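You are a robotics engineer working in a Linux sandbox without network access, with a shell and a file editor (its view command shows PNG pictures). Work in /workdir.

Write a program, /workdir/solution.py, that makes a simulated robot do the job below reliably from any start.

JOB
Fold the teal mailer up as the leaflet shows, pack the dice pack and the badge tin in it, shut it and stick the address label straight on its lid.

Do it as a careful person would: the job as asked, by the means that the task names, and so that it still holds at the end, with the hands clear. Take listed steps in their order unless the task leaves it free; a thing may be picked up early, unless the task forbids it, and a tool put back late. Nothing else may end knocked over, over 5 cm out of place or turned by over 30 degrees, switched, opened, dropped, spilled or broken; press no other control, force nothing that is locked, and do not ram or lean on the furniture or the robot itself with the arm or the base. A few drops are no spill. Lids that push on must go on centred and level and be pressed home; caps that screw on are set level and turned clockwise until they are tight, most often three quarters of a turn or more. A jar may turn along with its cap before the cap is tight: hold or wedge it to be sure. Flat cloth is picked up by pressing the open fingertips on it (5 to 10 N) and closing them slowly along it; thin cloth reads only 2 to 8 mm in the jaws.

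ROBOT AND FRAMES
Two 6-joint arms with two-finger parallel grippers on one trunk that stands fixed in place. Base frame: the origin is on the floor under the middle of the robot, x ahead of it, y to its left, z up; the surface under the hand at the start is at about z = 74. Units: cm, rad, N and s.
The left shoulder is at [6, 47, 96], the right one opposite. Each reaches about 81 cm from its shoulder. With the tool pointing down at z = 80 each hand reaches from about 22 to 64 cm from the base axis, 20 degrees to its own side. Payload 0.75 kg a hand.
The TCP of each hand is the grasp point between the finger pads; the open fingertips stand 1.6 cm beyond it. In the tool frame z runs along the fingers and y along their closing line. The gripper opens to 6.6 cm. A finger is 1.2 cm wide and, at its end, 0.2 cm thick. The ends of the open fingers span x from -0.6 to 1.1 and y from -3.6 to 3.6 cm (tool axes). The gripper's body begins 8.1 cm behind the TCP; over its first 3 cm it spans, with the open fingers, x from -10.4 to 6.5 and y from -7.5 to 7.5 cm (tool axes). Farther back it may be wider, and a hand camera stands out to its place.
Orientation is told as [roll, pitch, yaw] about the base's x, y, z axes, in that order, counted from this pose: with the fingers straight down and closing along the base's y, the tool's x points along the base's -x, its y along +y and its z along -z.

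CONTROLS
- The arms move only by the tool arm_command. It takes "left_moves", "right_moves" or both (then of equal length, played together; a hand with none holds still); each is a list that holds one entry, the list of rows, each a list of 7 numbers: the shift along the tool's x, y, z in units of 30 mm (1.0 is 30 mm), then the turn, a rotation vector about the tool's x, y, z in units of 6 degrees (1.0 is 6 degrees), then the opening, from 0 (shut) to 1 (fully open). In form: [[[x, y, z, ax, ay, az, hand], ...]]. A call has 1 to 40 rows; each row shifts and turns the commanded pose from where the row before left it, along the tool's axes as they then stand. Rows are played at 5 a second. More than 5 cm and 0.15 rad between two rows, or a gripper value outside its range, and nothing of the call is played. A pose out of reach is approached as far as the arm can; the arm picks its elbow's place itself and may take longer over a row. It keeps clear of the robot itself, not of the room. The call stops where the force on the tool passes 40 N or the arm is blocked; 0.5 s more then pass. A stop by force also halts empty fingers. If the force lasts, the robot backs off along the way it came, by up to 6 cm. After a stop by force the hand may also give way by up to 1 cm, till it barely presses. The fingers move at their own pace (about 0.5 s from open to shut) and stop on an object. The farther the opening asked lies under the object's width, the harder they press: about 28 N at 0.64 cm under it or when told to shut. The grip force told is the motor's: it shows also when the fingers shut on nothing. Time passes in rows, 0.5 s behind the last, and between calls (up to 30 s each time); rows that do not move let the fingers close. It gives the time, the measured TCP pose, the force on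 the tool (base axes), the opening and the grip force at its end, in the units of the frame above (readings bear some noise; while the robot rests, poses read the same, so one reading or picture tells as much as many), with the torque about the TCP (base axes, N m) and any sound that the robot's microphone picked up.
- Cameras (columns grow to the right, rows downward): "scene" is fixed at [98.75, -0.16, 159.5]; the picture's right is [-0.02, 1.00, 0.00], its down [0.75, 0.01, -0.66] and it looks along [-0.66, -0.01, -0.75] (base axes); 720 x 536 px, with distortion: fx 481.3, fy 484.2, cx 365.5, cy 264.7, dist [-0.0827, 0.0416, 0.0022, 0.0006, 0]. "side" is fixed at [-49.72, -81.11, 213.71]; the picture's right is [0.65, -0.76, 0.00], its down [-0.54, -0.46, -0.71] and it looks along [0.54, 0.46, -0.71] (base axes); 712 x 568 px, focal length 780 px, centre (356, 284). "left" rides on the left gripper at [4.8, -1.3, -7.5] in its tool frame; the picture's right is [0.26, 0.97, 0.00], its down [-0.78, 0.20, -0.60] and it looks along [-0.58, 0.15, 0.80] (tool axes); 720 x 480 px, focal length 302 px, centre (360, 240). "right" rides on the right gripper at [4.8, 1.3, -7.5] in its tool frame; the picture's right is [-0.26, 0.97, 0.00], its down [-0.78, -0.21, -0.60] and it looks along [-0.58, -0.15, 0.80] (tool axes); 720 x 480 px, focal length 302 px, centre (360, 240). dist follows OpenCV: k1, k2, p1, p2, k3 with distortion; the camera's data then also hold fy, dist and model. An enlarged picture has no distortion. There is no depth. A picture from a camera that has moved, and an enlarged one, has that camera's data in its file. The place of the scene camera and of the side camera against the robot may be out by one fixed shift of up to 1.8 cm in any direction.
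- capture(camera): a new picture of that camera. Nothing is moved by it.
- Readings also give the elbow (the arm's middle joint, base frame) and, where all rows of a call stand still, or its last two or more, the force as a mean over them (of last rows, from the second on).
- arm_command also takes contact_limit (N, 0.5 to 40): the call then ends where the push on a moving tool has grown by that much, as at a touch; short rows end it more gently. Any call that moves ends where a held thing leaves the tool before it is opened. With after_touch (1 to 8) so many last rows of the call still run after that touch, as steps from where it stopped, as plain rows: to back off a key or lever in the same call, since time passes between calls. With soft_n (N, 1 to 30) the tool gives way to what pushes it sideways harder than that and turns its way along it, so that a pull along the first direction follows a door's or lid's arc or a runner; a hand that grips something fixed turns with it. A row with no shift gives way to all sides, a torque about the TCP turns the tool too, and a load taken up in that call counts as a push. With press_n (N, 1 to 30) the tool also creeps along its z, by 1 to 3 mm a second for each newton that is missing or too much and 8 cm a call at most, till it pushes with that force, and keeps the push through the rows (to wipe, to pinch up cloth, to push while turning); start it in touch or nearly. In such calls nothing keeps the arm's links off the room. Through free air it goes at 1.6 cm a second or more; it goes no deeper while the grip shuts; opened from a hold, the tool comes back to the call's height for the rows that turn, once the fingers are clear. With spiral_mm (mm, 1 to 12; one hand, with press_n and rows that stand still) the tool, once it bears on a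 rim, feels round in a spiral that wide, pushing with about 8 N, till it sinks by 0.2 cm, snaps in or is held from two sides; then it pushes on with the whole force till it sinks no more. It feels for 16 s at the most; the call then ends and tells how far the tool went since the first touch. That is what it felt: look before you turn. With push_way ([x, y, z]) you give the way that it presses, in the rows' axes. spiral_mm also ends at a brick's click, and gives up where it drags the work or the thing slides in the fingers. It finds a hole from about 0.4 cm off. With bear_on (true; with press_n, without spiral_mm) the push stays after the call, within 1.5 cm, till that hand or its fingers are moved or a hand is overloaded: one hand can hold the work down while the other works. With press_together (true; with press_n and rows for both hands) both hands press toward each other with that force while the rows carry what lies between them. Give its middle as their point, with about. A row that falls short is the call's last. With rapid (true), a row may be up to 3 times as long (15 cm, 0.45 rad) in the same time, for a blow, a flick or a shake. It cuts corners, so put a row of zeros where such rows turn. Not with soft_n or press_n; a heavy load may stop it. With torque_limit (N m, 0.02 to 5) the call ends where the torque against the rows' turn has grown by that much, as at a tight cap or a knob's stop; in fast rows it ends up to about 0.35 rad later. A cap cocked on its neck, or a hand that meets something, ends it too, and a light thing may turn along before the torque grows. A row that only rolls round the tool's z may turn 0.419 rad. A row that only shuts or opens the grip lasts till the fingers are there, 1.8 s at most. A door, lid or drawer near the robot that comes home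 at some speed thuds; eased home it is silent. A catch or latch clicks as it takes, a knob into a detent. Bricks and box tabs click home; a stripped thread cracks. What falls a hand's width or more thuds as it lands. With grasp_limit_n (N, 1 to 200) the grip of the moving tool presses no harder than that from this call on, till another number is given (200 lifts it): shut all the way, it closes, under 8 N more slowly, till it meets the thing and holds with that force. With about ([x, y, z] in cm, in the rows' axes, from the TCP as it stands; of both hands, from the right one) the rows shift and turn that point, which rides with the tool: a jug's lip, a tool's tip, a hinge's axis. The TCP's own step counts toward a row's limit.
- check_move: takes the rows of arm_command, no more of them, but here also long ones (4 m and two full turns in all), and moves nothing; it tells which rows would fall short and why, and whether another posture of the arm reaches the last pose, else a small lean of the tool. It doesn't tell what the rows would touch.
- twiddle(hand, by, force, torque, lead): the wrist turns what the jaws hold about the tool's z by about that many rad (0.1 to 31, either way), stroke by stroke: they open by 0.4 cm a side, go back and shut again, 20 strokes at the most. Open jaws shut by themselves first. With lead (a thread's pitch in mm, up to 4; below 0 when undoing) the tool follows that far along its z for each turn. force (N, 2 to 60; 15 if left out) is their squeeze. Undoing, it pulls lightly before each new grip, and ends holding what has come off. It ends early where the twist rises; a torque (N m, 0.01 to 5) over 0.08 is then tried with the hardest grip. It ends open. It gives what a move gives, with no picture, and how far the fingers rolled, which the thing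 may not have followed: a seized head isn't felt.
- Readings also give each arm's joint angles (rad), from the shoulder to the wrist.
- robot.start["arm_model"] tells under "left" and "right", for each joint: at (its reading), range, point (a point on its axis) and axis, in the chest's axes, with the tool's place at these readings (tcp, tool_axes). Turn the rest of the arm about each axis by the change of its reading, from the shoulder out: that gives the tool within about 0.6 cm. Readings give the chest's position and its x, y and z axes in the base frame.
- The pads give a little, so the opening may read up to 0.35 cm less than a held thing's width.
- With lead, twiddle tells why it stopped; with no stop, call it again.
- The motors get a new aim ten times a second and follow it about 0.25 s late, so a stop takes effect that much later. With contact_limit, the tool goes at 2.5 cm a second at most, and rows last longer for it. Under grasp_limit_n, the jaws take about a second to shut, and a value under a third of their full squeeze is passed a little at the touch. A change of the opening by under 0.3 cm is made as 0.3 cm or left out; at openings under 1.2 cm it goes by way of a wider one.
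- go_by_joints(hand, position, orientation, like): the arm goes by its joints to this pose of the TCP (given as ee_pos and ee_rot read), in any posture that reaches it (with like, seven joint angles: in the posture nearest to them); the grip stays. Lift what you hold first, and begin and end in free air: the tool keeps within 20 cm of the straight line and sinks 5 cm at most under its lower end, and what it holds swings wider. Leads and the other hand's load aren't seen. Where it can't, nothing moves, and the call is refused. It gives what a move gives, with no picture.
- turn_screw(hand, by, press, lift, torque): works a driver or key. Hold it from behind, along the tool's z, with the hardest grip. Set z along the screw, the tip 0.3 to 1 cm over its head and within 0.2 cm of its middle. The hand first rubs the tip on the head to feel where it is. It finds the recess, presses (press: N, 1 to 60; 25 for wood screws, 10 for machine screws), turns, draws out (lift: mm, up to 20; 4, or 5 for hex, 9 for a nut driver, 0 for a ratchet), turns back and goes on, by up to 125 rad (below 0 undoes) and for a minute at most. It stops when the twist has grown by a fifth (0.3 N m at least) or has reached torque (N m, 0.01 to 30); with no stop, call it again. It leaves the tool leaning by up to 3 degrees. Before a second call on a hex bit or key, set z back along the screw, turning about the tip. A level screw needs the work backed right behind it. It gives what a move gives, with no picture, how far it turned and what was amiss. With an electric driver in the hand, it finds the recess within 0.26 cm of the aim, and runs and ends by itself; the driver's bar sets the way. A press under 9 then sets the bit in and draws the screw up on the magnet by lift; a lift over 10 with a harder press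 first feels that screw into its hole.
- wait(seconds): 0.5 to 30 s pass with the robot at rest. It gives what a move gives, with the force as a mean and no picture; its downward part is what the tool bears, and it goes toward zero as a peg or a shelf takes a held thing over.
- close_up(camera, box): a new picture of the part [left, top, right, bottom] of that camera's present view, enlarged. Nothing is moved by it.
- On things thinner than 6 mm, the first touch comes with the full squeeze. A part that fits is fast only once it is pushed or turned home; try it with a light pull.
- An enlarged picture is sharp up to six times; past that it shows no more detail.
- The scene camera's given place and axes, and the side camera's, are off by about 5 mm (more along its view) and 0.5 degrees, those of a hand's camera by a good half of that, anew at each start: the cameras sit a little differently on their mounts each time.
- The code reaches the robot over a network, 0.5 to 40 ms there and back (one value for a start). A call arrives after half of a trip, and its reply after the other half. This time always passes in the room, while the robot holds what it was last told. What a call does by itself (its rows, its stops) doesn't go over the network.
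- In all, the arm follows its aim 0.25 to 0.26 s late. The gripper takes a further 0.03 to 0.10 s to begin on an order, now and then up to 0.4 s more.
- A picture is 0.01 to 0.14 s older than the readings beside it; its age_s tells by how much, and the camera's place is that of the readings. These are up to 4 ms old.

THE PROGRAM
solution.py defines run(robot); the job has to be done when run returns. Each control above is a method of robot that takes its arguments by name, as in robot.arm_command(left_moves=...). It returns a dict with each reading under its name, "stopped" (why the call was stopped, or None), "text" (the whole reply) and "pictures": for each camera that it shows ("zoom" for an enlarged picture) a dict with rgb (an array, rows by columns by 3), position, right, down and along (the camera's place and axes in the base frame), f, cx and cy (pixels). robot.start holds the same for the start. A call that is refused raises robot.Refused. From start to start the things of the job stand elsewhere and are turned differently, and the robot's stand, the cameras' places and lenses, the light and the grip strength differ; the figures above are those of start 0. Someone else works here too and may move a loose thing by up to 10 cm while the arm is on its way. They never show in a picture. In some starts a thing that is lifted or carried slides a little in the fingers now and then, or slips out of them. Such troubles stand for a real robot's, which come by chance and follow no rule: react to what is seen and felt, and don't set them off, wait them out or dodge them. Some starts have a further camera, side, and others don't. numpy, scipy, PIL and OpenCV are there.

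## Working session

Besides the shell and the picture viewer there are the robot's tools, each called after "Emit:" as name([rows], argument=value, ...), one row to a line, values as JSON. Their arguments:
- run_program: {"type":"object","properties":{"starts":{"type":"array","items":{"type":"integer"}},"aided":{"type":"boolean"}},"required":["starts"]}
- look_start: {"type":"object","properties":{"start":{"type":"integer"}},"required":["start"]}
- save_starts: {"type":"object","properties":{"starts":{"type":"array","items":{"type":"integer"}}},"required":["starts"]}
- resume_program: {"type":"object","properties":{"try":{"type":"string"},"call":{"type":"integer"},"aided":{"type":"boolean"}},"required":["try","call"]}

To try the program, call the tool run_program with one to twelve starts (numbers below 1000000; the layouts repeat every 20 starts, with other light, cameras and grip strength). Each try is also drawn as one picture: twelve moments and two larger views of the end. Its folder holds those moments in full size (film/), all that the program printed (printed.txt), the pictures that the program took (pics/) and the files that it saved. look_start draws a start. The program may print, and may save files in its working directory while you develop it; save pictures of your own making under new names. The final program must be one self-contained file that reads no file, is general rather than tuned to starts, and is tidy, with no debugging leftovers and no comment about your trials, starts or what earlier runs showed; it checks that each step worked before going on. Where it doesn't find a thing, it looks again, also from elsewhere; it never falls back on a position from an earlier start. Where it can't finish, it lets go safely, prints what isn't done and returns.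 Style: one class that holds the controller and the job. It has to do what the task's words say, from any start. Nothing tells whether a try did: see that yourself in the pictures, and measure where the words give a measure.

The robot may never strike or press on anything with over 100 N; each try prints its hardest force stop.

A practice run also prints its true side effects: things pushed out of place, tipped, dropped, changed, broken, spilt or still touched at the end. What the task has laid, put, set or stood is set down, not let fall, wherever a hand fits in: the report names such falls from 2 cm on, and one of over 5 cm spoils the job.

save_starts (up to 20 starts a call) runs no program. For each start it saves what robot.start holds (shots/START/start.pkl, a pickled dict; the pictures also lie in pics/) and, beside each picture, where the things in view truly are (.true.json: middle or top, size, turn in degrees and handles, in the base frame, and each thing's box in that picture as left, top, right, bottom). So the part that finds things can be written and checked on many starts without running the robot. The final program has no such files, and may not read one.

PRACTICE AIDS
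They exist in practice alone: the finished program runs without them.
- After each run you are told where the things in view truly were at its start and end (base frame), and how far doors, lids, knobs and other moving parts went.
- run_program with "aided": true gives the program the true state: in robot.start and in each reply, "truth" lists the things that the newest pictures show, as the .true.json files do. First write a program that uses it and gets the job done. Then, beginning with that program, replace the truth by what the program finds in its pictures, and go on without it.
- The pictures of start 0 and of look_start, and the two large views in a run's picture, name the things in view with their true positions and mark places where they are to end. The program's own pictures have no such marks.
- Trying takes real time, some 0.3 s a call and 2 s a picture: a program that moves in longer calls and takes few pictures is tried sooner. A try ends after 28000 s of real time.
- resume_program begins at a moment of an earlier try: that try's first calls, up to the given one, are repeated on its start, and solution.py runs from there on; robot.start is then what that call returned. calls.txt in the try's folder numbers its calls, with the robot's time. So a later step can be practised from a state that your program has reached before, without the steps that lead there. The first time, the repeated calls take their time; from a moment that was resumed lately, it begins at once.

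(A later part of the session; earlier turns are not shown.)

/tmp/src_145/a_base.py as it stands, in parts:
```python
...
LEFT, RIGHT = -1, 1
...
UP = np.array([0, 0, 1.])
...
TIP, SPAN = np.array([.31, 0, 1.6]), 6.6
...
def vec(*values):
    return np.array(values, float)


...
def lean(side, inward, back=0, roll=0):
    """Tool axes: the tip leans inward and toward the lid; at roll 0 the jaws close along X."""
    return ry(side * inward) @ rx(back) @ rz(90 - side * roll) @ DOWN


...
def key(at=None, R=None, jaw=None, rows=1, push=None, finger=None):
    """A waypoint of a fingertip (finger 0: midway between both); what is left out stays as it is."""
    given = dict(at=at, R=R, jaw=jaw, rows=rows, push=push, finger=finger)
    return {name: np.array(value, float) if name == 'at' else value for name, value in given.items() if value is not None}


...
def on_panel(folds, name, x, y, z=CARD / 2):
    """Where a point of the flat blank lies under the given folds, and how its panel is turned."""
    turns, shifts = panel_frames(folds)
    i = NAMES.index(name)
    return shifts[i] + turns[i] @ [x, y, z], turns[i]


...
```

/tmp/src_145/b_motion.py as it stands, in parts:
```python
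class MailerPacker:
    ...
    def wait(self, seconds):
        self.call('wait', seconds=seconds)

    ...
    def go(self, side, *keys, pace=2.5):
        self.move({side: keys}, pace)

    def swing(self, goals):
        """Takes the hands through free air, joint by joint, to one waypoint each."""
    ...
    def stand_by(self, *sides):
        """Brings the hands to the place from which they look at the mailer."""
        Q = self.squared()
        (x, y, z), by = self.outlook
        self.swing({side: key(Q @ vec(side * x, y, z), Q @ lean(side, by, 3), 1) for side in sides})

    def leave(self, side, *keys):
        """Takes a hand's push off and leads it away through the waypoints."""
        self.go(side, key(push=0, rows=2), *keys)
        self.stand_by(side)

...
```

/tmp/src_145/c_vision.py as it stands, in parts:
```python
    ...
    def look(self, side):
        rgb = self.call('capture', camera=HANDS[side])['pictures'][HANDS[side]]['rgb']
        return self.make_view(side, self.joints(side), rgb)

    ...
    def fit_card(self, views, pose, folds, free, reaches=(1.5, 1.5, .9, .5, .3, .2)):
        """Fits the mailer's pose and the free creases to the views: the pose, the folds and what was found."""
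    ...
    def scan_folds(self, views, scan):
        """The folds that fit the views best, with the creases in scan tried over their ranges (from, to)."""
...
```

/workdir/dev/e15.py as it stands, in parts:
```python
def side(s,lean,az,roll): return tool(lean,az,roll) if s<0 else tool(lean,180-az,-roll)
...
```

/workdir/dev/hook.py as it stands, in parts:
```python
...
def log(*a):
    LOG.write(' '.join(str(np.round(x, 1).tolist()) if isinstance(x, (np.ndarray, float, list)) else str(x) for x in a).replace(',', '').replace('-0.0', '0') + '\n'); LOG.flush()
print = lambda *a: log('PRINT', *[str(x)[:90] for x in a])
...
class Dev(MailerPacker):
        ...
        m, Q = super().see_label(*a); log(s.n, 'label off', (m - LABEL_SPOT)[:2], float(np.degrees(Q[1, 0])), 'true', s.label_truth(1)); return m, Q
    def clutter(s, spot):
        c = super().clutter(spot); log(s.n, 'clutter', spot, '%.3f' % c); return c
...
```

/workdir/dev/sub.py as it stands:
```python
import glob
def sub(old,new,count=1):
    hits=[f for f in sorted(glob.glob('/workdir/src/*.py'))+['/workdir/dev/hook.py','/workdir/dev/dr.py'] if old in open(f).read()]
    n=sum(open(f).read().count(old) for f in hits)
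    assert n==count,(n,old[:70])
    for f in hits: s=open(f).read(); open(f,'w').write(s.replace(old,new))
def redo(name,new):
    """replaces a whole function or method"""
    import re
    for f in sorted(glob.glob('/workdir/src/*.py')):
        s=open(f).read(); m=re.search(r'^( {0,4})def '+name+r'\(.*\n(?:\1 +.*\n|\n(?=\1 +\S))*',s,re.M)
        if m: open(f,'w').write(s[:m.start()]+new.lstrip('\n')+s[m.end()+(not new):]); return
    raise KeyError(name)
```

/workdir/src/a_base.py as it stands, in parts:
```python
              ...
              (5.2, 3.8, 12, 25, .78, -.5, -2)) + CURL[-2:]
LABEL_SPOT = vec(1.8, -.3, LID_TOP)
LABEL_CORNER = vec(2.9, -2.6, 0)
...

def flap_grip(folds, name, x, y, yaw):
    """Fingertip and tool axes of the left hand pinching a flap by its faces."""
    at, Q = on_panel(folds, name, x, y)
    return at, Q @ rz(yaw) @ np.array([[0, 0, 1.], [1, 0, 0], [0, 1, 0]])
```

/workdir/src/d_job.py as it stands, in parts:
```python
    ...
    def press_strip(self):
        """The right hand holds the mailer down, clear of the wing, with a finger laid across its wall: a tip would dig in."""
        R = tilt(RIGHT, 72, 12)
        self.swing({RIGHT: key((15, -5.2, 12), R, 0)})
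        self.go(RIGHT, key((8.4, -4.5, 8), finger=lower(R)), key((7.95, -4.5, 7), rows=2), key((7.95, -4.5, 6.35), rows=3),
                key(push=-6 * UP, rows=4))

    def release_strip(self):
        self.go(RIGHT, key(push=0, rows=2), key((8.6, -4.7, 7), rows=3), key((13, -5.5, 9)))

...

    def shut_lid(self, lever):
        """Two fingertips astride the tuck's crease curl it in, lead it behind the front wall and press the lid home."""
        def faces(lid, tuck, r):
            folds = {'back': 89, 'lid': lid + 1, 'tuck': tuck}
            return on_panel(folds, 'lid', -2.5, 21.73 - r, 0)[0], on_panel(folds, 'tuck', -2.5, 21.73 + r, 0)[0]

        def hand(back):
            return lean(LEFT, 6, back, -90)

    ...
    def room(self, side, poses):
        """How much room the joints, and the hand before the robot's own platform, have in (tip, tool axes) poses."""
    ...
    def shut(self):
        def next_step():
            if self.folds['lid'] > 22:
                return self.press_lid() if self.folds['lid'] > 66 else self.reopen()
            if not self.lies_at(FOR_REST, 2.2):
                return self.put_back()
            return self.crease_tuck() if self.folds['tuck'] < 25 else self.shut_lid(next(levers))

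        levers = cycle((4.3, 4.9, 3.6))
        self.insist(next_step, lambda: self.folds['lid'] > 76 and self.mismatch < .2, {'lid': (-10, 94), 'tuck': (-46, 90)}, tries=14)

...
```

```bash
cd /workdir && python3 - <<'E'
import sys; sys.path.insert(0,'dev')
from sub import *
redo('shut_lid','''
    def sight_tuck(self):
        """Refines the model on a close picture of the tuck flap, whose edge leaves a fingertip little room."""
        box, folds, found = self.fit_card([self.look(LEFT)], self.box, self.folds, ['lid', 'tuck'], (1.2, .8, .5, .3, .2))
        if found.sum() > 40 and found.mean() > .8:
            self.box, self.folds = box, folds

    def curl_tuck(self, lever):
        """A fingertip set on the tuck flap, lever cm from its crease, curls it in; tells whether it did."""
        def plan():
            lid = self.folds['lid'] + self.folds['back'] - 90
            states = np.linspace((lid + 1, min(self.folds['tuck'], 55), lever), (lid + 9, 112, 3), 4)
            return lid, [lid_faces(*state)[1] for state in states]

        lid, arc = plan()
        above = arc[0] + [0, .3, 4]
        self.swing({LEFT: key(above + [-12, -7, 1], lid_hand(45), 1)})
        self.go(LEFT, key(above + [0, -5, 1]), key(above, lid_hand(lid + 4), finger=NEAR), key(rows=2))
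        self.sight_tuck()
        lid, arc = plan()
        self.go(LEFT, key(arc[0] + [0, .3, 3], rows=2),
                *[key(at, lid_hand(lid - less), jaw, 4, -force * UP) for at, less, jaw, force in
                  zip(arc, (0, 3, 8, 12), (1, 1, .95, .75), (0, 2, 3, 3))], key(rows=2))
        if self.scan_folds([self.look(LEFT)], {'tuck': (24, 116), 'lid': (-8, 28)})['tuck'] > 75:
            return True
        self.leave(LEFT, key(jaw=1, rows=2), key(above + [0, -1.5, 0]), key(above + [-12, -7, 1], lid_hand(45)))
        return False

    def shut_lid(self, lever):
        """Two fingertips astride the curled tuck's crease lead it behind the front wall and press the lid home."""
        def astride(lid, tuck, r):
            on_lid, on_tuck = lid_faces(lid, tuck, r)
            span = on_lid - on_tuck
            R = lid_hand(np.degrees(np.arctan2(span[2], span[1])))
            return key((on_lid + on_tuck) / 2, R, np.linalg.norm(span) / SPAN, 3, 3 * R[:, 2], finger=0)

        def shove(lid, back, force):
            return key(lid_faces(lid, 90, 2.6)[0], lid_hand(back), None, 6, -force * UP, -NEAR)

        self.press_strip()
        if not self.curl_tuck(lever):
            self.release_strip()
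            return self.stand_by(RIGHT)
        first = self.folds['lid'] + self.folds['back'] - 90
        self.go(LEFT, *[astride(lid, 128, 3.2) for lid in np.linspace(first + 14, 62, 9)], astride(67, 122, 2.9), key(rows=2))
        self.go(LEFT, shove(73, 25, 1), shove(77, 16, 1))
        self.release_strip()
        self.go(LEFT, shove(85, 0, 2), shove(90, -8, 3), shove(92, -10, 6))
        self.wait(6)
        self.stand_by(RIGHT)
        self.leave(LEFT, key(lid_faces(88, 90, 2.6)[0]), key((-4, -4, 14)))
        self.folds.update({'lid': 90, 'tuck': 90})
''')
sub('''def flap_grip(folds''','''def lid_faces(lid, tuck, r):
    """The points on the outside of the lid and of the tuck flap, r from the crease between them."""
    folds = {'back': 89, 'lid': lid + 1, 'tuck': tuck}
    return on_panel(folds, 'lid', -2.5, 21.73 - r, 0)[0], on_panel(folds, 'tuck', -2.5, 21.73 + r, 0)[0]


def lid_hand(back):
    """Tool axes of the left hand astride that crease."""
    return lean(LEFT, 6, back, -90)


def flap_grip(folds''')
sub('''LABEL_SPOT = vec(''','''NEAR = -1  # Of the fingers astride the tuck's crease, the one on the robot's side.
LABEL_SPOT = vec(''')
sub("levers = cycle((4.3, 4.9, 3.6))","levers = cycle((3.9, 3.4, 4.4))")
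sub('''    def clutter(s, spot):''','''    def sight_tuck(s):
        b, f = s.box.copy(), dict(s.folds); super().sight_tuck()
        log(s.n, 'sight', (s.box - b) * [1, 1, 57.3], s.quality, 'lid %.0f>%.0f/%.0f tuck %.0f>%.0f/%.0f' % tuple(x for k in ('lid', 'tuck') for x in (f[k], s.folds[k], s.TF.get(k, np.nan))))
    def curl_tuck(s, lever):
        ok = super().curl_tuck(lever); log(s.n, 'curled', lever, ok, s.TF.get('lid'), s.TF.get('tuck')); return ok
    def clutter(s, spot):''')
E
python3 -c "
import sys; sys.path.insert(0,'dev')
from ov import *
print(-np.sign(lid_hand(0)[1,1]))"
dev/mkx /tmp/s226_399.pkl x226 4; cat >> dev/x226.py <<'E'
_sl=Dev.shut_lid; _lv=iter((6.2,2,3.9,3.9))
Dev.shut_lid=lambda s,lever:_sl(s,next(_lv))
E
X=x226 dev/mk 13 13
```

```text
-1.0
```

Emit:
resume_program(try="145_start226", call=353, aided=true)

```text
start 226: the program ran to its end; ended at 1093 s after 41 calls; force stops 0; side effects: none; picture: runs/150_start226/film.png
truly, at the start (base frame, cm): teal mailer middle [32.2, -1.2, 74.1], turned -113.0 degrees; dice pack middle [42.4, 33.5, 74.9], turned 9.0 degrees; teal mailer inside top [32.5, -1.3, 74.3], turned -113.0 degrees; badge tin middle [57.3, 32.7, 74.8], turned -35.0 degrees; address label middle [37.5, -49.5, 81.5], turned -79.0 degrees; teal mailer left front ear middle [29.1, 12.5, 74.1], turned to -0.0 degrees (shut 90.0, open 0.0); teal mailer left wall top middle [38.4, 13.1, 74.1], turned to 0.0 degrees (shut 90.0, open 0.0); teal mailer left outer wall middle [37.0, 10.1, 74.1], turned to -0.0 degrees (shut 90.0, open 0.0); teal mailer left inner wall middle [39.6, 16.1, 74.1], turned to 0.0 degrees (shut 90.0, open 0.0); teal mailer right back ear middle [35.2, -14.9, 74.1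], turned to 0.0 degrees (shut 90.0, open 0.0); teal mailer right outer wall middle [27.3, -12.5, 74.1], turned to -0.0 degrees (shut 90.0, open 0.0); teal mailer right wall top middle [26.0, -15.5, 74.1], turned to 0.0 degrees (shut 90.0, open 0.0); teal mailer right inner wall middle [24.7, -18.4, 74.1], turned to 0.0 degrees (shut 90.0, open 0.0); teal mailer right lid wing middle [43.3, -17.3, 74.1], turned to 0.0 degrees (shut 90.0, open 0.0); teal mailer back wall middle [39.8, -4.5, 74.1], turned to -0.0 degrees (shut 90.0, open 0.0); teal mailer front wall middle [24.5, 2.1, 74.1], turned to 0.0 degrees (shut 90.0, open 0.0)
truly, at the end (base frame, cm): teal mailer middle [37.2, 2.1, 74.1], turned -93.0 degrees; dice pack middle [36.6, 5.7, 75.2], turned -3.0 degrees; teal mailer inside top [37.6, 2.1, 74.3], turned -93.0 degrees; address label middle [37.5, -49.5, 81.5], turned -79.0 degrees; teal mailer left wall top middle [37.7, 11.1, 80.0], turned to 92.3 degrees (shut 90.0, open 0.0); teal mailer right wall top middle [36.8, -6.9, 80.0], turned to 93.6 degrees (shut 90.0, open 0.0); teal mailer left outer wall middle [37.7, 11.4, 77.1], turned to 89.5 degrees (shut 90.0, open 0.0); teal mailer left lid wing middle [37.7, 9.9, 77.7], turned to 99.9 degrees (shut 90.0, open 0.0); teal mailer right outer wall middle [36.7, -7.2, 77.1], turned to 89.5 degrees (shut 90.0, open 0.0); teal mailer right inner wall middle [36.8, -6.5, 77.1], turned to 85.7 degrees (shut 90.0, open 0.0); teal mailer right lid wing middle [36.9, -5.7, 77.7], turned to 99.3 degrees (shut 90.0, open 0.0); teal mailer lid middle [37.3, 2.1, 79.8], turned to 91.3 degrees (shut 90.0, open 0.0); teal mailer front wall middle [31.8, 2.4, 77.1], turned to 89.2 degrees (shut 90.0, open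 0.0); label feeder middle [42.2, -48.6, 77.7], turned -79.0 degrees; teal mailer tuck flap middle [32.1, 2.4, 77.0], turned to 88.3 degrees (shut 90.0, open 0.0); lead plug middle [41.4, 48.6, 74.7], turned -90.0 degrees
truly, parts that move: teal mailer left front ear turns from 90 (shut) to 0 (open) degrees: -0 at the start, -0 to -0 on the way, -0 at the end; teal mailer left wall top turns from 90 (shut) to 0 (open) degrees: 0 at the start, 0 to 92.7 on the way, 92.3 at the end; teal mailer left outer wall turns from 90 (shut) to 0 (open) degrees: -0 at the start, -0 to 89.5 on the way, 89.5 at the end; teal mailer left inner wall turns from 90 (shut) to 0 (open) degrees: 0 at the start, 0 to 87 on the way, 87 at the end; teal mailer right back ear turns from 90 (shut) to 0 (open) degrees: 0 at the start, 0 to 90 on the way, 90 at the end; teal mailer right outer wall turns from 90 (shut) to 0 (open) degrees: -0 at the start, -0 to 90.4 on the way, 89.5 at the end; teal mailer right wall top turns from 90 (shut) to 0 (open) degrees: 0 at the start, 0 to 93.6 on the way, 93.6 at the end; teal mailer right inner wall turns from 90 (shut) to 0 (open) degrees: 0 at the start, 0 to 85.7 on the way, 85.7 at the end
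```

```bash
cd /workdir && cut -c1-150 runs/150_start226/log.txt | head -70
```

```text
5 _i [-0.1 0.1 1.3] 454 90 24 | fw 90/0 bw 90/0 tf 50/44 lfe 90/0 lbe 90/90 llw 106/100 low 90/90 lwt 90/93 liw 90/87 rfe 90/0 rbe 90/90 rlw 98/100 ro
== 13 shutting the lid @5 t=977 cpu=1
10 sight [0.4 -0.1 -0.1] (108 98 26) lid -0>1/1 tuck 50>44/44
14 curled 6.2 False -0.3 43.9
18 shut_lid [0.1 0.1 1.0] 439 89 20 | fw 90/90 bw 89/90 l 0/-0 tf 50/44
23 sight [0.2 -0.2 0.5] (99 100 9) lid 0>0/-0 tuck 50>44/44
25 curled 2 True 14.9 116.0
35 leave [0.1 0.2 0.7] 441 93 10 | l 84/91 tf 90/88
PRINT The mailer is folded packed shut and labelled.
END 41 t 1092.5
```

```bash
cd /workdir && cat dev/mk && dev/mk final && wc -l solution.py && grep -n "Dev\|pickle\|log(\|truth\|open(" solution.py; python3 -m pyflakes solution.py 2>/dev/null; cp solution.py /tmp/final_151.py; rm -rf /tmp/src_151; cp -r src /tmp/src_151
```

```text
#!/usr/bin/env python3
# mk final | mk [first last [run]]  (run: resume from that run's mark of stage first)
import sys,glob,pickle,base64
src=''.join(open(f).read() for f in sorted(glob.glob('/workdir/src/*.py')))
import os
a=sys.argv[1:]; peek=[int(x) if x.isdigit() else x for x in os.environ.get('PEEK','').split(',') if x]
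if a!=['final']:
    first,last=(int(a[0]),int(a[1])) if a else (0,99); st=''
    if len(a)>2:
        d=glob.glob(f'/workdir/runs/{a[2]}*')[0]; m=pickle.load(open(d+'/rec.pkl','rb'))['marks'][a[3] if len(a)>3 else first]; st=base64.b64encode(pickle.dumps(m)).decode(); print(d.split('/')[-1],'call',m['n'])
    src+=open('/workdir/dev/hook.py').read()+f'\nSTATE={st!r}\nFIRST,LAST,VERBOSE={first},{last},0\nPEEK={peek!r}\n'
if os.environ.get('X') and a!=['final']: src+=open('/workdir/dev/'+os.environ['X']+'.py').read()
open('/workdir/solution.py','w').write(src); compile(src,'solution.py','exec')
1704 solution.py
1243:    def reopen(self):
1654:                return self.press_lid() if self.folds['lid'] > 66 else self.reopen()
```

```bash
cd /workdir && sed -n 1,520p solution.py
```

```text
"""Folds the teal mailer, packs the dice pack and the badge tin, shuts it and labels its lid.

The work is laid out in the mailer's frame: X along the front wall to the robot's right, Y toward the lid,
Z up from the table (cm, degrees, N). The hand cameras first calibrate both arms on the flat blank; from then
on a hinged model of the blank is fitted to their pictures to follow the mailer and to check every fold.
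"""
import re
from contextlib import suppress
from itertools import cycle

import cv2
import numpy as np
from scipy.ndimage import map_coordinates
from scipy.optimize import least_squares
from scipy.spatial.transform import Rotation

LEFT, RIGHT = -1, 1
HANDS = {LEFT: 'left', RIGHT: 'right'}
UP = np.array([0, 0, 1.])
DOWN = np.diag([-1., 1, -1])
TABLE = 74.
SQUARE = -np.pi / 2

SHOULDERS = {side: np.array([6., -47 * side, 96]) for side in HANDS}
UPPER_ARM, FOREARM, ELBOW_OFFSET = np.hypot(30, 6), 30., np.arctan2(6, 30)
FLANGE = np.array([[0, 0, 1.], [0, 1, 0], [-1, 0, 0]])
Q_LOW = np.array([-3., -1.78, .52, -3, -1.8, -3])
Q_HIGH = np.array([3., 1.18, 3.07, 3, 2.16, 3])
STIFFNESS = np.array([43, 265, 227, 10, 37, 10.])
SAG = np.array([0, .0028, .0016, .013, 0, 0])
FRICTION = np.array([.0023, .0025, .001, .0033, .0033, .002])
LOAD_FRICTION = np.array([0, .00145, .0017, 0, 0, 0])
TIP, SPAN = np.array([.31, 0, 1.6]), 6.6
HAND_CORNERS = np.array([(x, y * side, z) for side in HANDS for x, y, z in
                         ((-10.4, 2.3, -8.1), (6.5, 2.8, -7.4), (0, 7.7, -8.1), (-2.4, 5.6, -5.1), (2.3, 5.6, -5.1))])
FINGER_CORNERS = np.array([(x, y, z) for xs, ys, z in (((-.18, .8), (0, .3), 1.6), ((-2.4, 2.3), (0, 2.3), -5.1))
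                           for x in xs for y in ys])
FINGER_HUE = np.array([1.02, 1, .91])
PLATFORM, LEAFLET = (18, 83.3), np.array([63, -8, 91.])
FOCAL, CENTRE = 302.1, np.array([359.5, 239.5])

# Calibration of one arm: six joint offsets, a shift of its base, a shift and a turn of its camera.
CAL_SPREAD = np.r_[np.radians([1.5, .7, .7, 3, 1.6, 2.2]), [.5] * 3, [.25] * 3, [.006] * 3]


def vec(*values):
    return np.array(values, float)


def unit(v):
    return np.asarray(v, float) / np.linalg.norm(v)


def turn(rotvec):
    return cv2.Rodrigues(np.asarray(rotvec, float))[0]


def turn_vector(R):
    return Rotation.from_matrix(R).as_rotvec()


def rx(degrees):
    return turn([np.radians(degrees), 0, 0])


def ry(degrees):
    return turn([0, np.radians(degrees), 0])


def rz(degrees):
    return turn([0, 0, np.radians(degrees)])


def lean(side, inward, back=0, roll=0):
    """Tool axes: the tip leans inward and toward the lid; at roll 0 the jaws close along X."""
    return ry(side * inward) @ rx(back) @ rz(90 - side * roll) @ DOWN


def tilt(side, by, azimuth, roll=0):
    """Tool axes: the tip leans by an angle toward an azimuth counted from inward toward the lid."""
    a = np.radians(azimuth)
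    return turn(np.radians(by) * vec(np.sin(a), side * np.cos(a), 0)) @ rz(90 - side * roll) @ DOWN


def lower(R):
    """Which finger's tip is the lower one."""
    return -np.sign(R[2, 1])


def fingertip(opening, finger):
    return TIP + [0, finger * (opening * SPAN / 2 + .1), 0]


def key(at=None, R=None, jaw=None, rows=1, push=None, finger=None):
    """A waypoint of a fingertip (finger 0: midway between both); what is left out stays as it is."""
    given = dict(at=at, R=R, jaw=jaw, rows=rows, push=push, finger=finger)
    return {name: np.array(value, float) if name == 'at' else value for name, value in given.items() if value is not None}


def arm_chain(side, q):
    """TCP, tool axes, and the joints' axes and places in the base frame."""
    shoulder = SHOULDERS[side]
    waist = turn([0, 0, side * q[0]])
    upper = waist @ turn([0, q[1], 0])
    fore = upper @ turn([0, q[2] - np.pi / 2, 0])
    rolled = fore @ turn([side * q[3], 0, 0])
    hand = rolled @ turn([0, q[4], 0])
    elbow = shoulder + upper @ [6, 0, 30]
    wrist = elbow + fore[:, 0] * FOREARM
    axes = np.array([side * UP, waist[:, 1], waist[:, 1], side * fore[:, 0], rolled[:, 1], side * hand[:, 0]])
    places = np.array([shoulder, shoulder, elbow, wrist, wrist, wrist])
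    return wrist + hand[:, 0] * 20, hand @ turn([side * q[5], 0, 0]) @ FLANGE, axes, places


def arm_joints(side, tcp, R):
    """Joint angles for a TCP pose; beyond its reach the arm is stretched toward it."""
    w = tcp - 20 * R[:, 2] - SHOULDERS[side]
    cosine = np.clip((w @ w - UPPER_ARM ** 2 - FOREARM ** 2) / (2 * UPPER_ARM * FOREARM), -1, 1)
    heading, bend = np.arctan2(w[1], w[0]), np.arccos(cosine)
    rise = np.arctan2(np.hypot(w[0], w[1]), w[2]) - np.arctan2(FOREARM * np.sin(bend), UPPER_ARM + FOREARM * cosine)
    M = (turn([0, 0, heading]) @ turn([0, rise + bend - np.pi / 2, 0])).T @ R @ FLANGE.T
    return vec(side * heading, rise - ELBOW_OFFSET, bend + ELBOW_OFFSET, side * np.arctan2(M[1, 0], -M[2, 0]),
               np.arccos(np.clip(M[0, 0], -1, 1)), side * np.arctan2(M[0, 1], M[0, 2]))


def gravity_torque(side, q):
    tcp, R, axes, places = arm_chain(side, q)
    masses = [((places[1] + places[2]) / 2, .8, 2), ((places[2] + places[3]) / 2, .9, 3),
              (tcp - R[:, 2] * 11 - R[:, 0] * 2.5, .9, 6)]
    return sum((np.cross(axes, at - places) @ -UP) * .098 * kg * (np.arange(6) < joints) for at, kg, joints in masses)


def blank_panels():
    """The flat blank: name -> (parent, point on the crease, crease axis, outline counter-clockwise)."""
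    def mirrored(half):
        return half + [(-x, y) for x, y in half[::-1]]

    def flipped(half):
        return [(x, -y) for x, y in half[::-1]]

    panels = {
        'base': (None, None, None, mirrored([(9.33, -5.4), (9.33, 5.4)])),
        'front': ('base', (0, -5.4), (-1, 0, 0), mirrored([(.5, -10.4), (1, -11.28), (9, -11.28), (9, -5.4)])),
        'back': ('base', (0, 5.4), (1, 0, 0), mirrored([(9, 5.4), (9, 11.29)])),
        'lid': ('back', (0, 11.29), (1, 0, 0), mirrored([(8.22, 11.29), (8.22, 21.73)])),
        'tuck': ('lid', (0, 21.73), (1, 0, 0), mirrored([(7.67, 21.73), (7.67, 25), (7.4, 26), (6.67, 26.73), (5.67, 27)]))}
    ear = [(9, 5.74), (13.45, 5.74), (13.9, 6.1), (13.9, 9.5), (11.3, 10.95), (9, 11.05)]
    tabbed = [(21.57, 1.9), (21.92, 2), (21.92, 3.75), (21.57, 3.85), (21.57, 4.8), (15.92, 5.06)]
    wing = [(8.22, 11.4), (9.32, 11.87), (10.44, 12.56), (11.9, 14.11), (13.14, 16.02), (13.14, 19.3), (8.22, 21.06)]
    for side, hand in HANDS.items():
        for name, parent, crease, outline in (
                ('front ear', 'front', 9, flipped(ear)), ('back ear', 'back', 9, ear), ('wing', 'lid', 8.22, wing),
                ('outer wall', 'base', 9.33, [(9.33, -5.51), (15.23, -5.51), (15.23, 5.51), (9.33, 5.51)]),
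                ('wall top', hand + ' outer wall', 15.23, [(15.23, -5.08), (15.92, -5.08), (15.92, 5.08), (15.23, 5.08)]),
                ('inner wall', hand + ' wall top', 15.92, flipped(tabbed) + tabbed)):
            panels[f'{hand} {name}'] = (parent, (side * crease, 0), (0, -side, 0), [(side * x, y) for x, y in outline][::side])
    return panels


PANELS = blank_panels()
NAMES = list(PANELS)
CARD = .3


def panel_frames(folds):
    """Turn and shift of every panel from its place in the flat blank, for crease angles by name."""
    turns, shifts = [np.eye(3)], [np.zeros(3)]
    for name in NAMES[1:]:
        parent, point, axis, _ = PANELS[name]
        R, t = turns[NAMES.index(parent)], shifts[NAMES.index(parent)]
        Q, p = turn(np.radians(folds.get(name, 0)) * vec(*axis)), vec(*point, CARD / 2)
        turns.append(R @ Q)
        shifts.append(t + R @ (p - Q @ p))
    return np.array(turns), np.array(shifts)


def on_panel(folds, name, x, y, z=CARD / 2):
    """Where a point of the flat blank lies under the given folds, and how its panel is turned."""
    turns, shifts = panel_frames(folds)
    i = NAMES.index(name)
    return shifts[i] + turns[i] @ [x, y, z], turns[i]


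def blank_chart():
    """A picture of the flat blank, 20 px per cm, that holds each panel's number and -1 beside the card."""
    chart = np.full((1200, 1200), -1, np.int32)
    for i, name in enumerate(NAMES):
        cv2.fillPoly(chart, [np.round((np.array(PANELS[name][3]) + 30) * 20).astype(np.int32)], i)
    return chart


CHART = blank_chart()


def panel_at(points):
    cell = np.clip(np.round((points[..., :2] + 30) * 20), 0, 1199).astype(int)
    return CHART[cell[..., 1], cell[..., 0]]


def rim_points(outline, gap):
    """Points along a counter-clockwise outline, and the outward normals there."""
    points, normals = [], []
    for a, b in zip(np.array(outline, float), np.roll(outline, -1, 0)):
        count = int(np.linalg.norm(b - a) / gap)
        for u in (np.arange(count) + .5) / max(count, 1):
            points.append([*(a + (b - a) * u), 0])
            normals.append(unit([b[1] - a[1], a[0] - b[0], 0]))
    return np.array(points), np.array(normals)


def blank_rims():
    rims = [rim_points(PANELS[name][3], .5) for name in NAMES]
    points, normals = (np.vstack(part) for part in zip(*rims))
    panel = np.concatenate([np.full(len(rim[0]), i) for i, rim in enumerate(rims)])
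    return points, normals, panel, panel_at(points + normals * .1) < 0


RIM, RIM_NORMAL, RIM_PANEL, RIM_CUT = blank_rims()


def finger_rims():
    """Points on the outline of the open fingers as a hand camera sees them, and the outline's direction."""
    points, directions = [], []
    for finger in (1, -1):
        a, b, c = vec(-.176, 3.338, 1.588), vec(.803, 3.338, 1.588), vec(.803, 3.612, 1.588)
        for start, end, steps in ((a, b, np.linspace(.2, .8, 8)), (a + [-1.05, .282, -3], a, np.linspace(0, .9, 10)),
                                  (c, c + [.538, .975, -2.5], np.linspace(.12, 1, 10))):
            points += [(start + (end - start) * u) * [1, finger, 1] for u in steps]
            directions += [unit(end - start) * [finger, 1, finger]] * len(steps)
    return np.array(points), np.array(directions)


FINGER_RIM, FINGER_WAY = finger_rims()
GRID = np.mgrid[8:720:16, 8:480:16].reshape(2, -1).T.astype(float)


def project(points, eye, axes):
    """Pixels and depths of points for a hand camera."""
    d = (points - eye) @ axes
    depth = np.maximum(d[..., 2], .5)
    return d[..., :2] / depth[..., None] * FOCAL + CENTRE, depth


def rays(pixels, axes):
    return np.c_[(pixels - CENTRE) / FOCAL, np.ones(len(pixels))] @ axes.T


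def across(pixels, ahead):
    """Unit normals of the picture lines from pixels to ahead."""
    t = ahead - pixels
    return np.c_[-t[:, 1], t[:, 0]] / (np.linalg.norm(t, axis=1)[:, None] + 1e-9)


def sample(image, pixels, outside=0.):
    return map_coordinates(image, [pixels[..., 1], pixels[..., 0]], order=1, cval=outside)


def find_edges(image, pixels, normals, reach, hidden):
    """Looks along each normal, reach pixels either way, for the best fall in the image: its place and size."""
    step = np.maximum(reach / 16, .4)[:, None]
    offsets, half = step * np.arange(-16, 17), np.maximum(step, 1.2)

    def along(image, offsets, outside=0.):
        return sample(image, pixels[:, None] + normals[:, None] * offsets[..., None], outside)

    fall = np.clip(along(image, offsets - half) - along(image, offsets + half), 0, None)
    fall *= (along(hidden, offsets, 1.) < .1) & (np.abs(offsets) <= np.maximum(reach, 2.5)[:, None])
    best = (fall * (1 - .02 * np.abs(np.arange(-16, 17)))).argmax(1)
    weight = fall * (np.abs(offsets - offsets[np.arange(len(best)), best, None]) <= 1.7 * half)
    shift = (weight * offsets).sum(1) / (weight.sum(1) + 1e-9)
    return pixels + normals * shift[:, None], fall.max(1)


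def box_frame(pose):
    return vec(pose[0], pose[1], TABLE), turn([0, 0, pose[2]])


def soften(residuals, scale):
    """Residuals whose squares grow only slowly past the scale, so that stray edges count for little."""
    return np.sign(residuals) * scale * np.sqrt(np.log1p((residuals / scale) ** 2))


def prism(outline, low, high):
    return np.array([(x, y, z) for x, y in outline for z in (low, high)], float)


def oblong(length, width):
    return [(x * length / 2, y * width / 2) for x in (-1, 1) for y in (-1, 1)]


DICE, TIN, LABEL, HELD_LABEL = 'dice pack', 'badge tin', 'address label', 'held label'
ON_SIDE, ON_END = DICE + ' on its side', DICE + ' on its end'
FEEDER_TOP, LID_TOP = 7.5, 6.1
SHAPES = {DICE: prism(oblong(5.4, 3.7), 0, 1.8),
          ON_SIDE: prism(oblong(5.4, 1.8), 0, 3.7),
          ON_END: prism(oblong(3.7, 1.8), 0, 5.4),
          TIN: prism([(2.35 * np.cos(a), 2.35 * np.sin(a)) for a in np.arange(20) * np.pi / 10], .7, 1.7),
          LABEL: prism(oblong(8, 7), 0, 0),
          HELD_LABEL: np.array([(4, -3.5, .2), (4, 3.5, -.5), (0, 3.5, -1.3), (-3.75, 3.4, -2.7), (-3.9, -3.45, -1.4)])}
TURNS = {TIN: (0,), HELD_LABEL: (0, 90, 180, 270)}


def filled(mask):
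    """The blobs of a mask, each filled up to its convex hull."""
    hulls = np.zeros(mask.shape, np.uint8)
    for contour in cv2.findContours(mask.astype(np.uint8), cv2.RETR_EXTERNAL, cv2.CHAIN_APPROX_SIMPLE)[0]:
        cv2.fillConvexPoly(hulls, cv2.convexHull(contour), 1)
    return hulls


def colour_masks(image, name):
    """Where a picture has a thing's colour, from loose to strict."""
    red, green, blue = image.transpose(2, 0, 1)
    if name.startswith(DICE):
        purple = (np.minimum(red, blue) - green) / (image.max(2) + 25)
        return [purple > .04, purple > .09, filled(purple > .07)]
    if name == TIN:
        rich, lemon = (np.minimum(red, 1.25 * green) - blue) / (red + 25), (green - blue - np.abs(red - green)) / (green + 25)
        return [rich > level for level in (.38, .45, .52, .6)] + [lemon > level for level in (.1, .15, .22)]
    return [blue > level for level in (90, 120, 150, 180, 205, 225, 240)]


# Places on the table for the stages of the work, and the hand poses (tip, tilt, azimuth, roll) for calibrating.
FOR_LID, FOR_BACK, FOR_FRONT, FOR_REST = (32, 2), (35, 2), (42, 1), (37.2, 2.5)
FOR_SIDE = {LEFT: (38.5, 1), RIGHT: (38.5, 9)}
FIRST_LOOKS = (((13, 4, 17), 15, 30, 0), ((12, -2, 9), 10, 0, -60), ((13, 8, 10), 10, 60, 60),
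               ((15, 4, 13), 35, 80, -10), ((12, 8, 13), 30, -50, -90))
SECOND_LOOKS = (((15, -5, 15), 40, 5, 0), ((14, 10, 8), 25, 0, 20), ((17, 14, 9), 50, -5, -30), ((12, 12, 14), 25, 10, 100))
LOW_OUTLOOK, HIGH_OUTLOOK = ((15, -7, 16), 40), ((19, -4, 22), 58)
SEARCH = {LEFT: ((42, 36), (55, 32), (30, 32), (55, 45), (36, 48), (33, 20), (54, 20)),
          RIGHT: ((46, -42), (35, -38), (56, -38), (36, -55), (52, -54))}
SPARE_SPOTS = ((36, 36), (46, 36), (56, 35), (63, 33), (25, 30))
DISC = np.array([(x, y, 0) for x in np.arange(-5, 5.1, .2) for y in np.arange(-5, 5.1, .2) if np.hypot(x, y) < 5])

# The fingertip that curls an inner wall down (x, z, lean, lean back, opening, push): at first, and once it has been bent.
CURL = ((14.5, 10, 20, 16, 1, 0, 0), (11, 9.8, 20, 16, 1, .5, 0), (8, 9, 18, 20, 1, .8, -.3), (6, 7.5, 16, 23, 1, .5, -.8),
        (4.8, 5.8, 14, 25, 1, 0, -1.5), (4.6, 3.8, 12, 26, .95, -.7, -2), (5.3, 2.2, 8, 26, .78, -1.5, -1.5),
        (6.5, 1.5, 3, 26, .55, -1, 0))
CURL_AGAIN = ((14, 8.5, 48, 0, 1, 0, 0), (9.5, 8.5, 48, 0, 1, .5, 0), (7, 8, 46, 5, .72, 1, 0), (5.8, 6.4, 25, 18, .68, .5, -1),
              (5.2, 3.8, 12, 25, .78, -.5, -2)) + CURL[-2:]
NEAR = -1  # Of the fingers astride the tuck's crease, the one on the robot's side.
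LABEL_SPOT = vec(1.8, -.3, LID_TOP)
LABEL_CORNER = vec(2.9, -2.6, 0)
WIDEST_BEARING = 31  # Beyond it the forearm that lands the label would have to roll past its stop.


def beside(side, x, z):
    """A point in the plane in which the side walls are worked, x out from the middle."""
    return vec(side * x, -1, z)


def inward(side, x, z):
    return vec(-side * x, 0, z)


def on_side(side, angle, r):
    """A point r from the crease along a side wall that stands at an angle."""
    return beside(side, 9.33 + r * np.cos(np.radians(angle)), CARD / 2 + r * np.sin(np.radians(angle)))


def on_wall(end, x, angle, r):
    """A point r from the crease along the front (end -1) or back wall (end 1), and the way that folds it on."""
    cosine, sine = np.cos(np.radians(angle)), np.sin(np.radians(angle))
    return vec(x, end * (5.4 + r * cosine), CARD / 2 + r * sine), vec(0, -end * sine, cosine)


def tuck_grip(side, lid, tuck):
    """Fingertip and tool axes of a hand pinching the tuck flap from beyond its edge."""
    at, _ = on_panel({'back': 90, 'lid': lid, 'tuck': tuck}, 'tuck', side * 2.5, 23.85)
    return at, rx(lid + tuck) @ (lean(RIGHT, 20, 0, 90) if side == RIGHT else lean(LEFT, 12, 0, -90))


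def lid_faces(lid, tuck, r):
    """The points on the outside of the lid and of the tuck flap, r from the crease between them."""
    folds = {'back': 89, 'lid': lid + 1, 'tuck': tuck}
    return on_panel(folds, 'lid', -2.5, 21.73 - r, 0)[0], on_panel(folds, 'tuck', -2.5, 21.73 + r, 0)[0]


def lid_hand(back):
    """Tool axes of the left hand astride that crease."""
    return lean(LEFT, 6, back, -90)


def flap_grip(folds, name, x, y, yaw):
    """Fingertip and tool axes of the left hand pinching a flap by its faces."""
    at, Q = on_panel(folds, name, x, y)
    return at, Q @ rz(yaw) @ np.array([[0, 0, 1.], [1, 0, 0], [0, 1, 0]])


class MailerPacker:
    """The controller of both arms and the job."""

    def __init__(self, robot):
        self.robot, self.reading = robot, robot.start
        self.box = vec(30, 0, SQUARE)
        self.folds = dict.fromkeys(NAMES[1:], 0.)
        self.places, self.balance, self.sightings, self.locked = {}, {}, [], set()
        self.clicked = self.labelled = False
        self.outlook, self.mismatch = LOW_OUTLOOK, 0
        self.cal = {side: np.zeros(len(CAL_SPREAD)) for side in HANDS}
        self.sense = {side: np.zeros(6) for side in HANDS}
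        self.finger = dict.fromkeys(HANDS, 0)
        self.sent, self.aim, self.push, self.jaw = {}, {}, {}, {}
        for side in HANDS:
            self.take_over(side)

    # Moving

    def call(self, name, **arguments):
        try:
            reply = getattr(self.robot, name)(**arguments)
        except self.robot.Refused as refusal:
            raise RuntimeError(f'{name} was refused: {refusal}') from None
        if 'left_ee_pos' in reply:
            self.reading = reply
        self.clicked |= 'click' in reply['text']
        return reply

    def wait(self, seconds):
        self.call('wait', seconds=seconds)

    def width(self, side):
        return self.reading[HANDS[side] + '_width']

    def strain(self, side):
        return np.linalg.norm(self.reading[HANDS[side] + '_ft_force'])

    def joints(self, side):
        return np.delete(self.reading[HANDS[side] + '_joint angles'], 2)

    def take_over(self, side):
        """Carries on from where the arm now is."""
        R = Rotation.from_euler('xyz', self.reading[HANDS[side] + '_ee_rot']).as_matrix() @ DOWN
        self.sent[side] = vec(*self.reading[HANDS[side] + '_ee_pos']), R
        self.aim[side], self.push[side] = self.joints(side), np.zeros(3)
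        self.jaw[side] = float(np.clip(self.width(side) / SPAN, 0, 1))

    def true_pose(self, side, q, cal):
        tcp, R = arm_chain(side, q + cal[:6])[:2]
        return tcp + cal[6:9], R

    def tool(self, side, q):
        """TCP and tool axes in the mailer's frame."""
        tcp, R = self.true_pose(side, q, self.cal[side])
        origin, B = box_frame(self.box)
        return B.T @ (tcp - origin), B.T @ R

    def tip(self, side):
        """Where the leading fingertip has got to."""
        tcp, R = self.tool(side, self.joints(side))
        return tcp + R @ fingertip(self.width(side) / SPAN, self.finger[side])

    def goal(self, side):
        """Where the leading fingertip was sent, and the tool's axes there."""
        tcp, R = self.tool(side, self.aim[side])
        return tcp + R @ fingertip(self.jaw[side], self.finger[side]), R

    def solve(self, side, tcp, R, near=None):
        """Joint angles for a pose in the mailer's frame; at the end of a joint's range the tool turns a little."""
        origin, B = box_frame(self.box)
        tip, R = origin + B @ (tcp + R @ TIP) - self.cal[side][6:9], B @ R
        offsets = self.cal[side][:6]
        q = arm_joints(side, tip - R @ TIP, R)
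        if near is not None:
            q -= 2 * np.pi * np.round((q - offsets - near) / (2 * np.pi))

        def residuals(q):
            at, Q = arm_chain(side, q)[:2]
            return np.r_[(at + Q @ TIP - tip) * 2, turn_vector(R.T @ Q)]

        low, high = Q_LOW + offsets, Q_HIGH + offsets
        if (q < low).any() or (q > high).any():
            q = least_squares(residuals, np.clip(q, low + .01, high - .01), bounds=(low, high), max_nfev=30).x
            if np.linalg.norm(residuals(q)) > .3:
                raise RuntimeError(f'the {HANDS[side]} hand cannot reach {np.round(tcp, 1)}')
        return q - offsets

    def trace(self, side, keys, pace):
        """Straight steps through the waypoints: joints, opening, push and the finger that pushes."""
        tcp, R = self.tool(side, self.aim[side])
        q, jaw, push, finger, steps = self.aim[side], self.jaw[side], self.push[side], self.finger[side], []
        for waypoint in keys:
            finger = waypoint.get('finger', finger)
            at = tcp + R @ fingertip(jaw, finger)
            shift = waypoint.get('at', at) - at
            spin = turn_vector(R.T @ waypoint.get('R', R))
            opens, grows = waypoint.get('jaw', jaw) - jaw, waypoint.get('push', push) - push
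            count = int(np.ceil(max(np.linalg.norm(shift) / pace, np.linalg.norm(spin) / .1,
                                    np.linalg.norm(grows * [1, 1, .4]) / 2.5, waypoint['rows'])))
            for _ in range(count):
                at, R, jaw, push = at + shift / count, R @ turn(spin / count), jaw + opens / count, push + grows / count
                tcp = at - R @ fingertip(jaw, finger)
                q = self.solve(side, tcp, R, q)
                steps.append((q, jaw, push.round(6), finger))
        return steps

    def lead(self, side, steps):
        """The poses to command, so that sag, friction and the push leave the soft joints on their steps."""
        poses = []
        for q, jaw, push, finger in steps:
            self.sense[side] = np.clip(self.sense[side] + (q - self.aim[side]) / .002, -1, 1)
            self.aim[side], self.jaw[side], self.push[side], self.finger[side] = q, jaw, push, finger
            tcp, R, axes, places = arm_chain(side, q + self.cal[side][:6])
            load = np.cross(axes, tcp + R @ fingertip(jaw, finger) - places) @ box_frame(self.box)[1] @ push / 100
            weight = gravity_torque(side, q)
            friction = (FRICTION + LOAD_FRICTION * np.abs(weight)) * self.sense[side]
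            poses.append((*arm_chain(side, q - SAG * weight + friction + load / STIFFNESS)[:2], jaw))
        return poses

    def jump(self, side, tcp, R, like):
        """Commands a pose outright, so that the commanded pose is known again."""
        self.call('go_by_joints', hand=HANDS[side], position=tcp.tolist(), like=np.insert(like, 2, 0).tolist(),
                  orientation=Rotation.from_matrix(R @ DOWN).as_euler('xyz').tolist())
        self.sent[side] = tcp, R

    def send(self, poses):
        """Commands equally many poses of one hand or both; returns those that a harmless stop left over."""
        rows, aims = {side: [] for side in poses}, []
        for i, ends in enumerate(zip(*poses.values())):
            legs = {side: (*self.sent[side], *end) for side, end in zip(poses, ends)}
```

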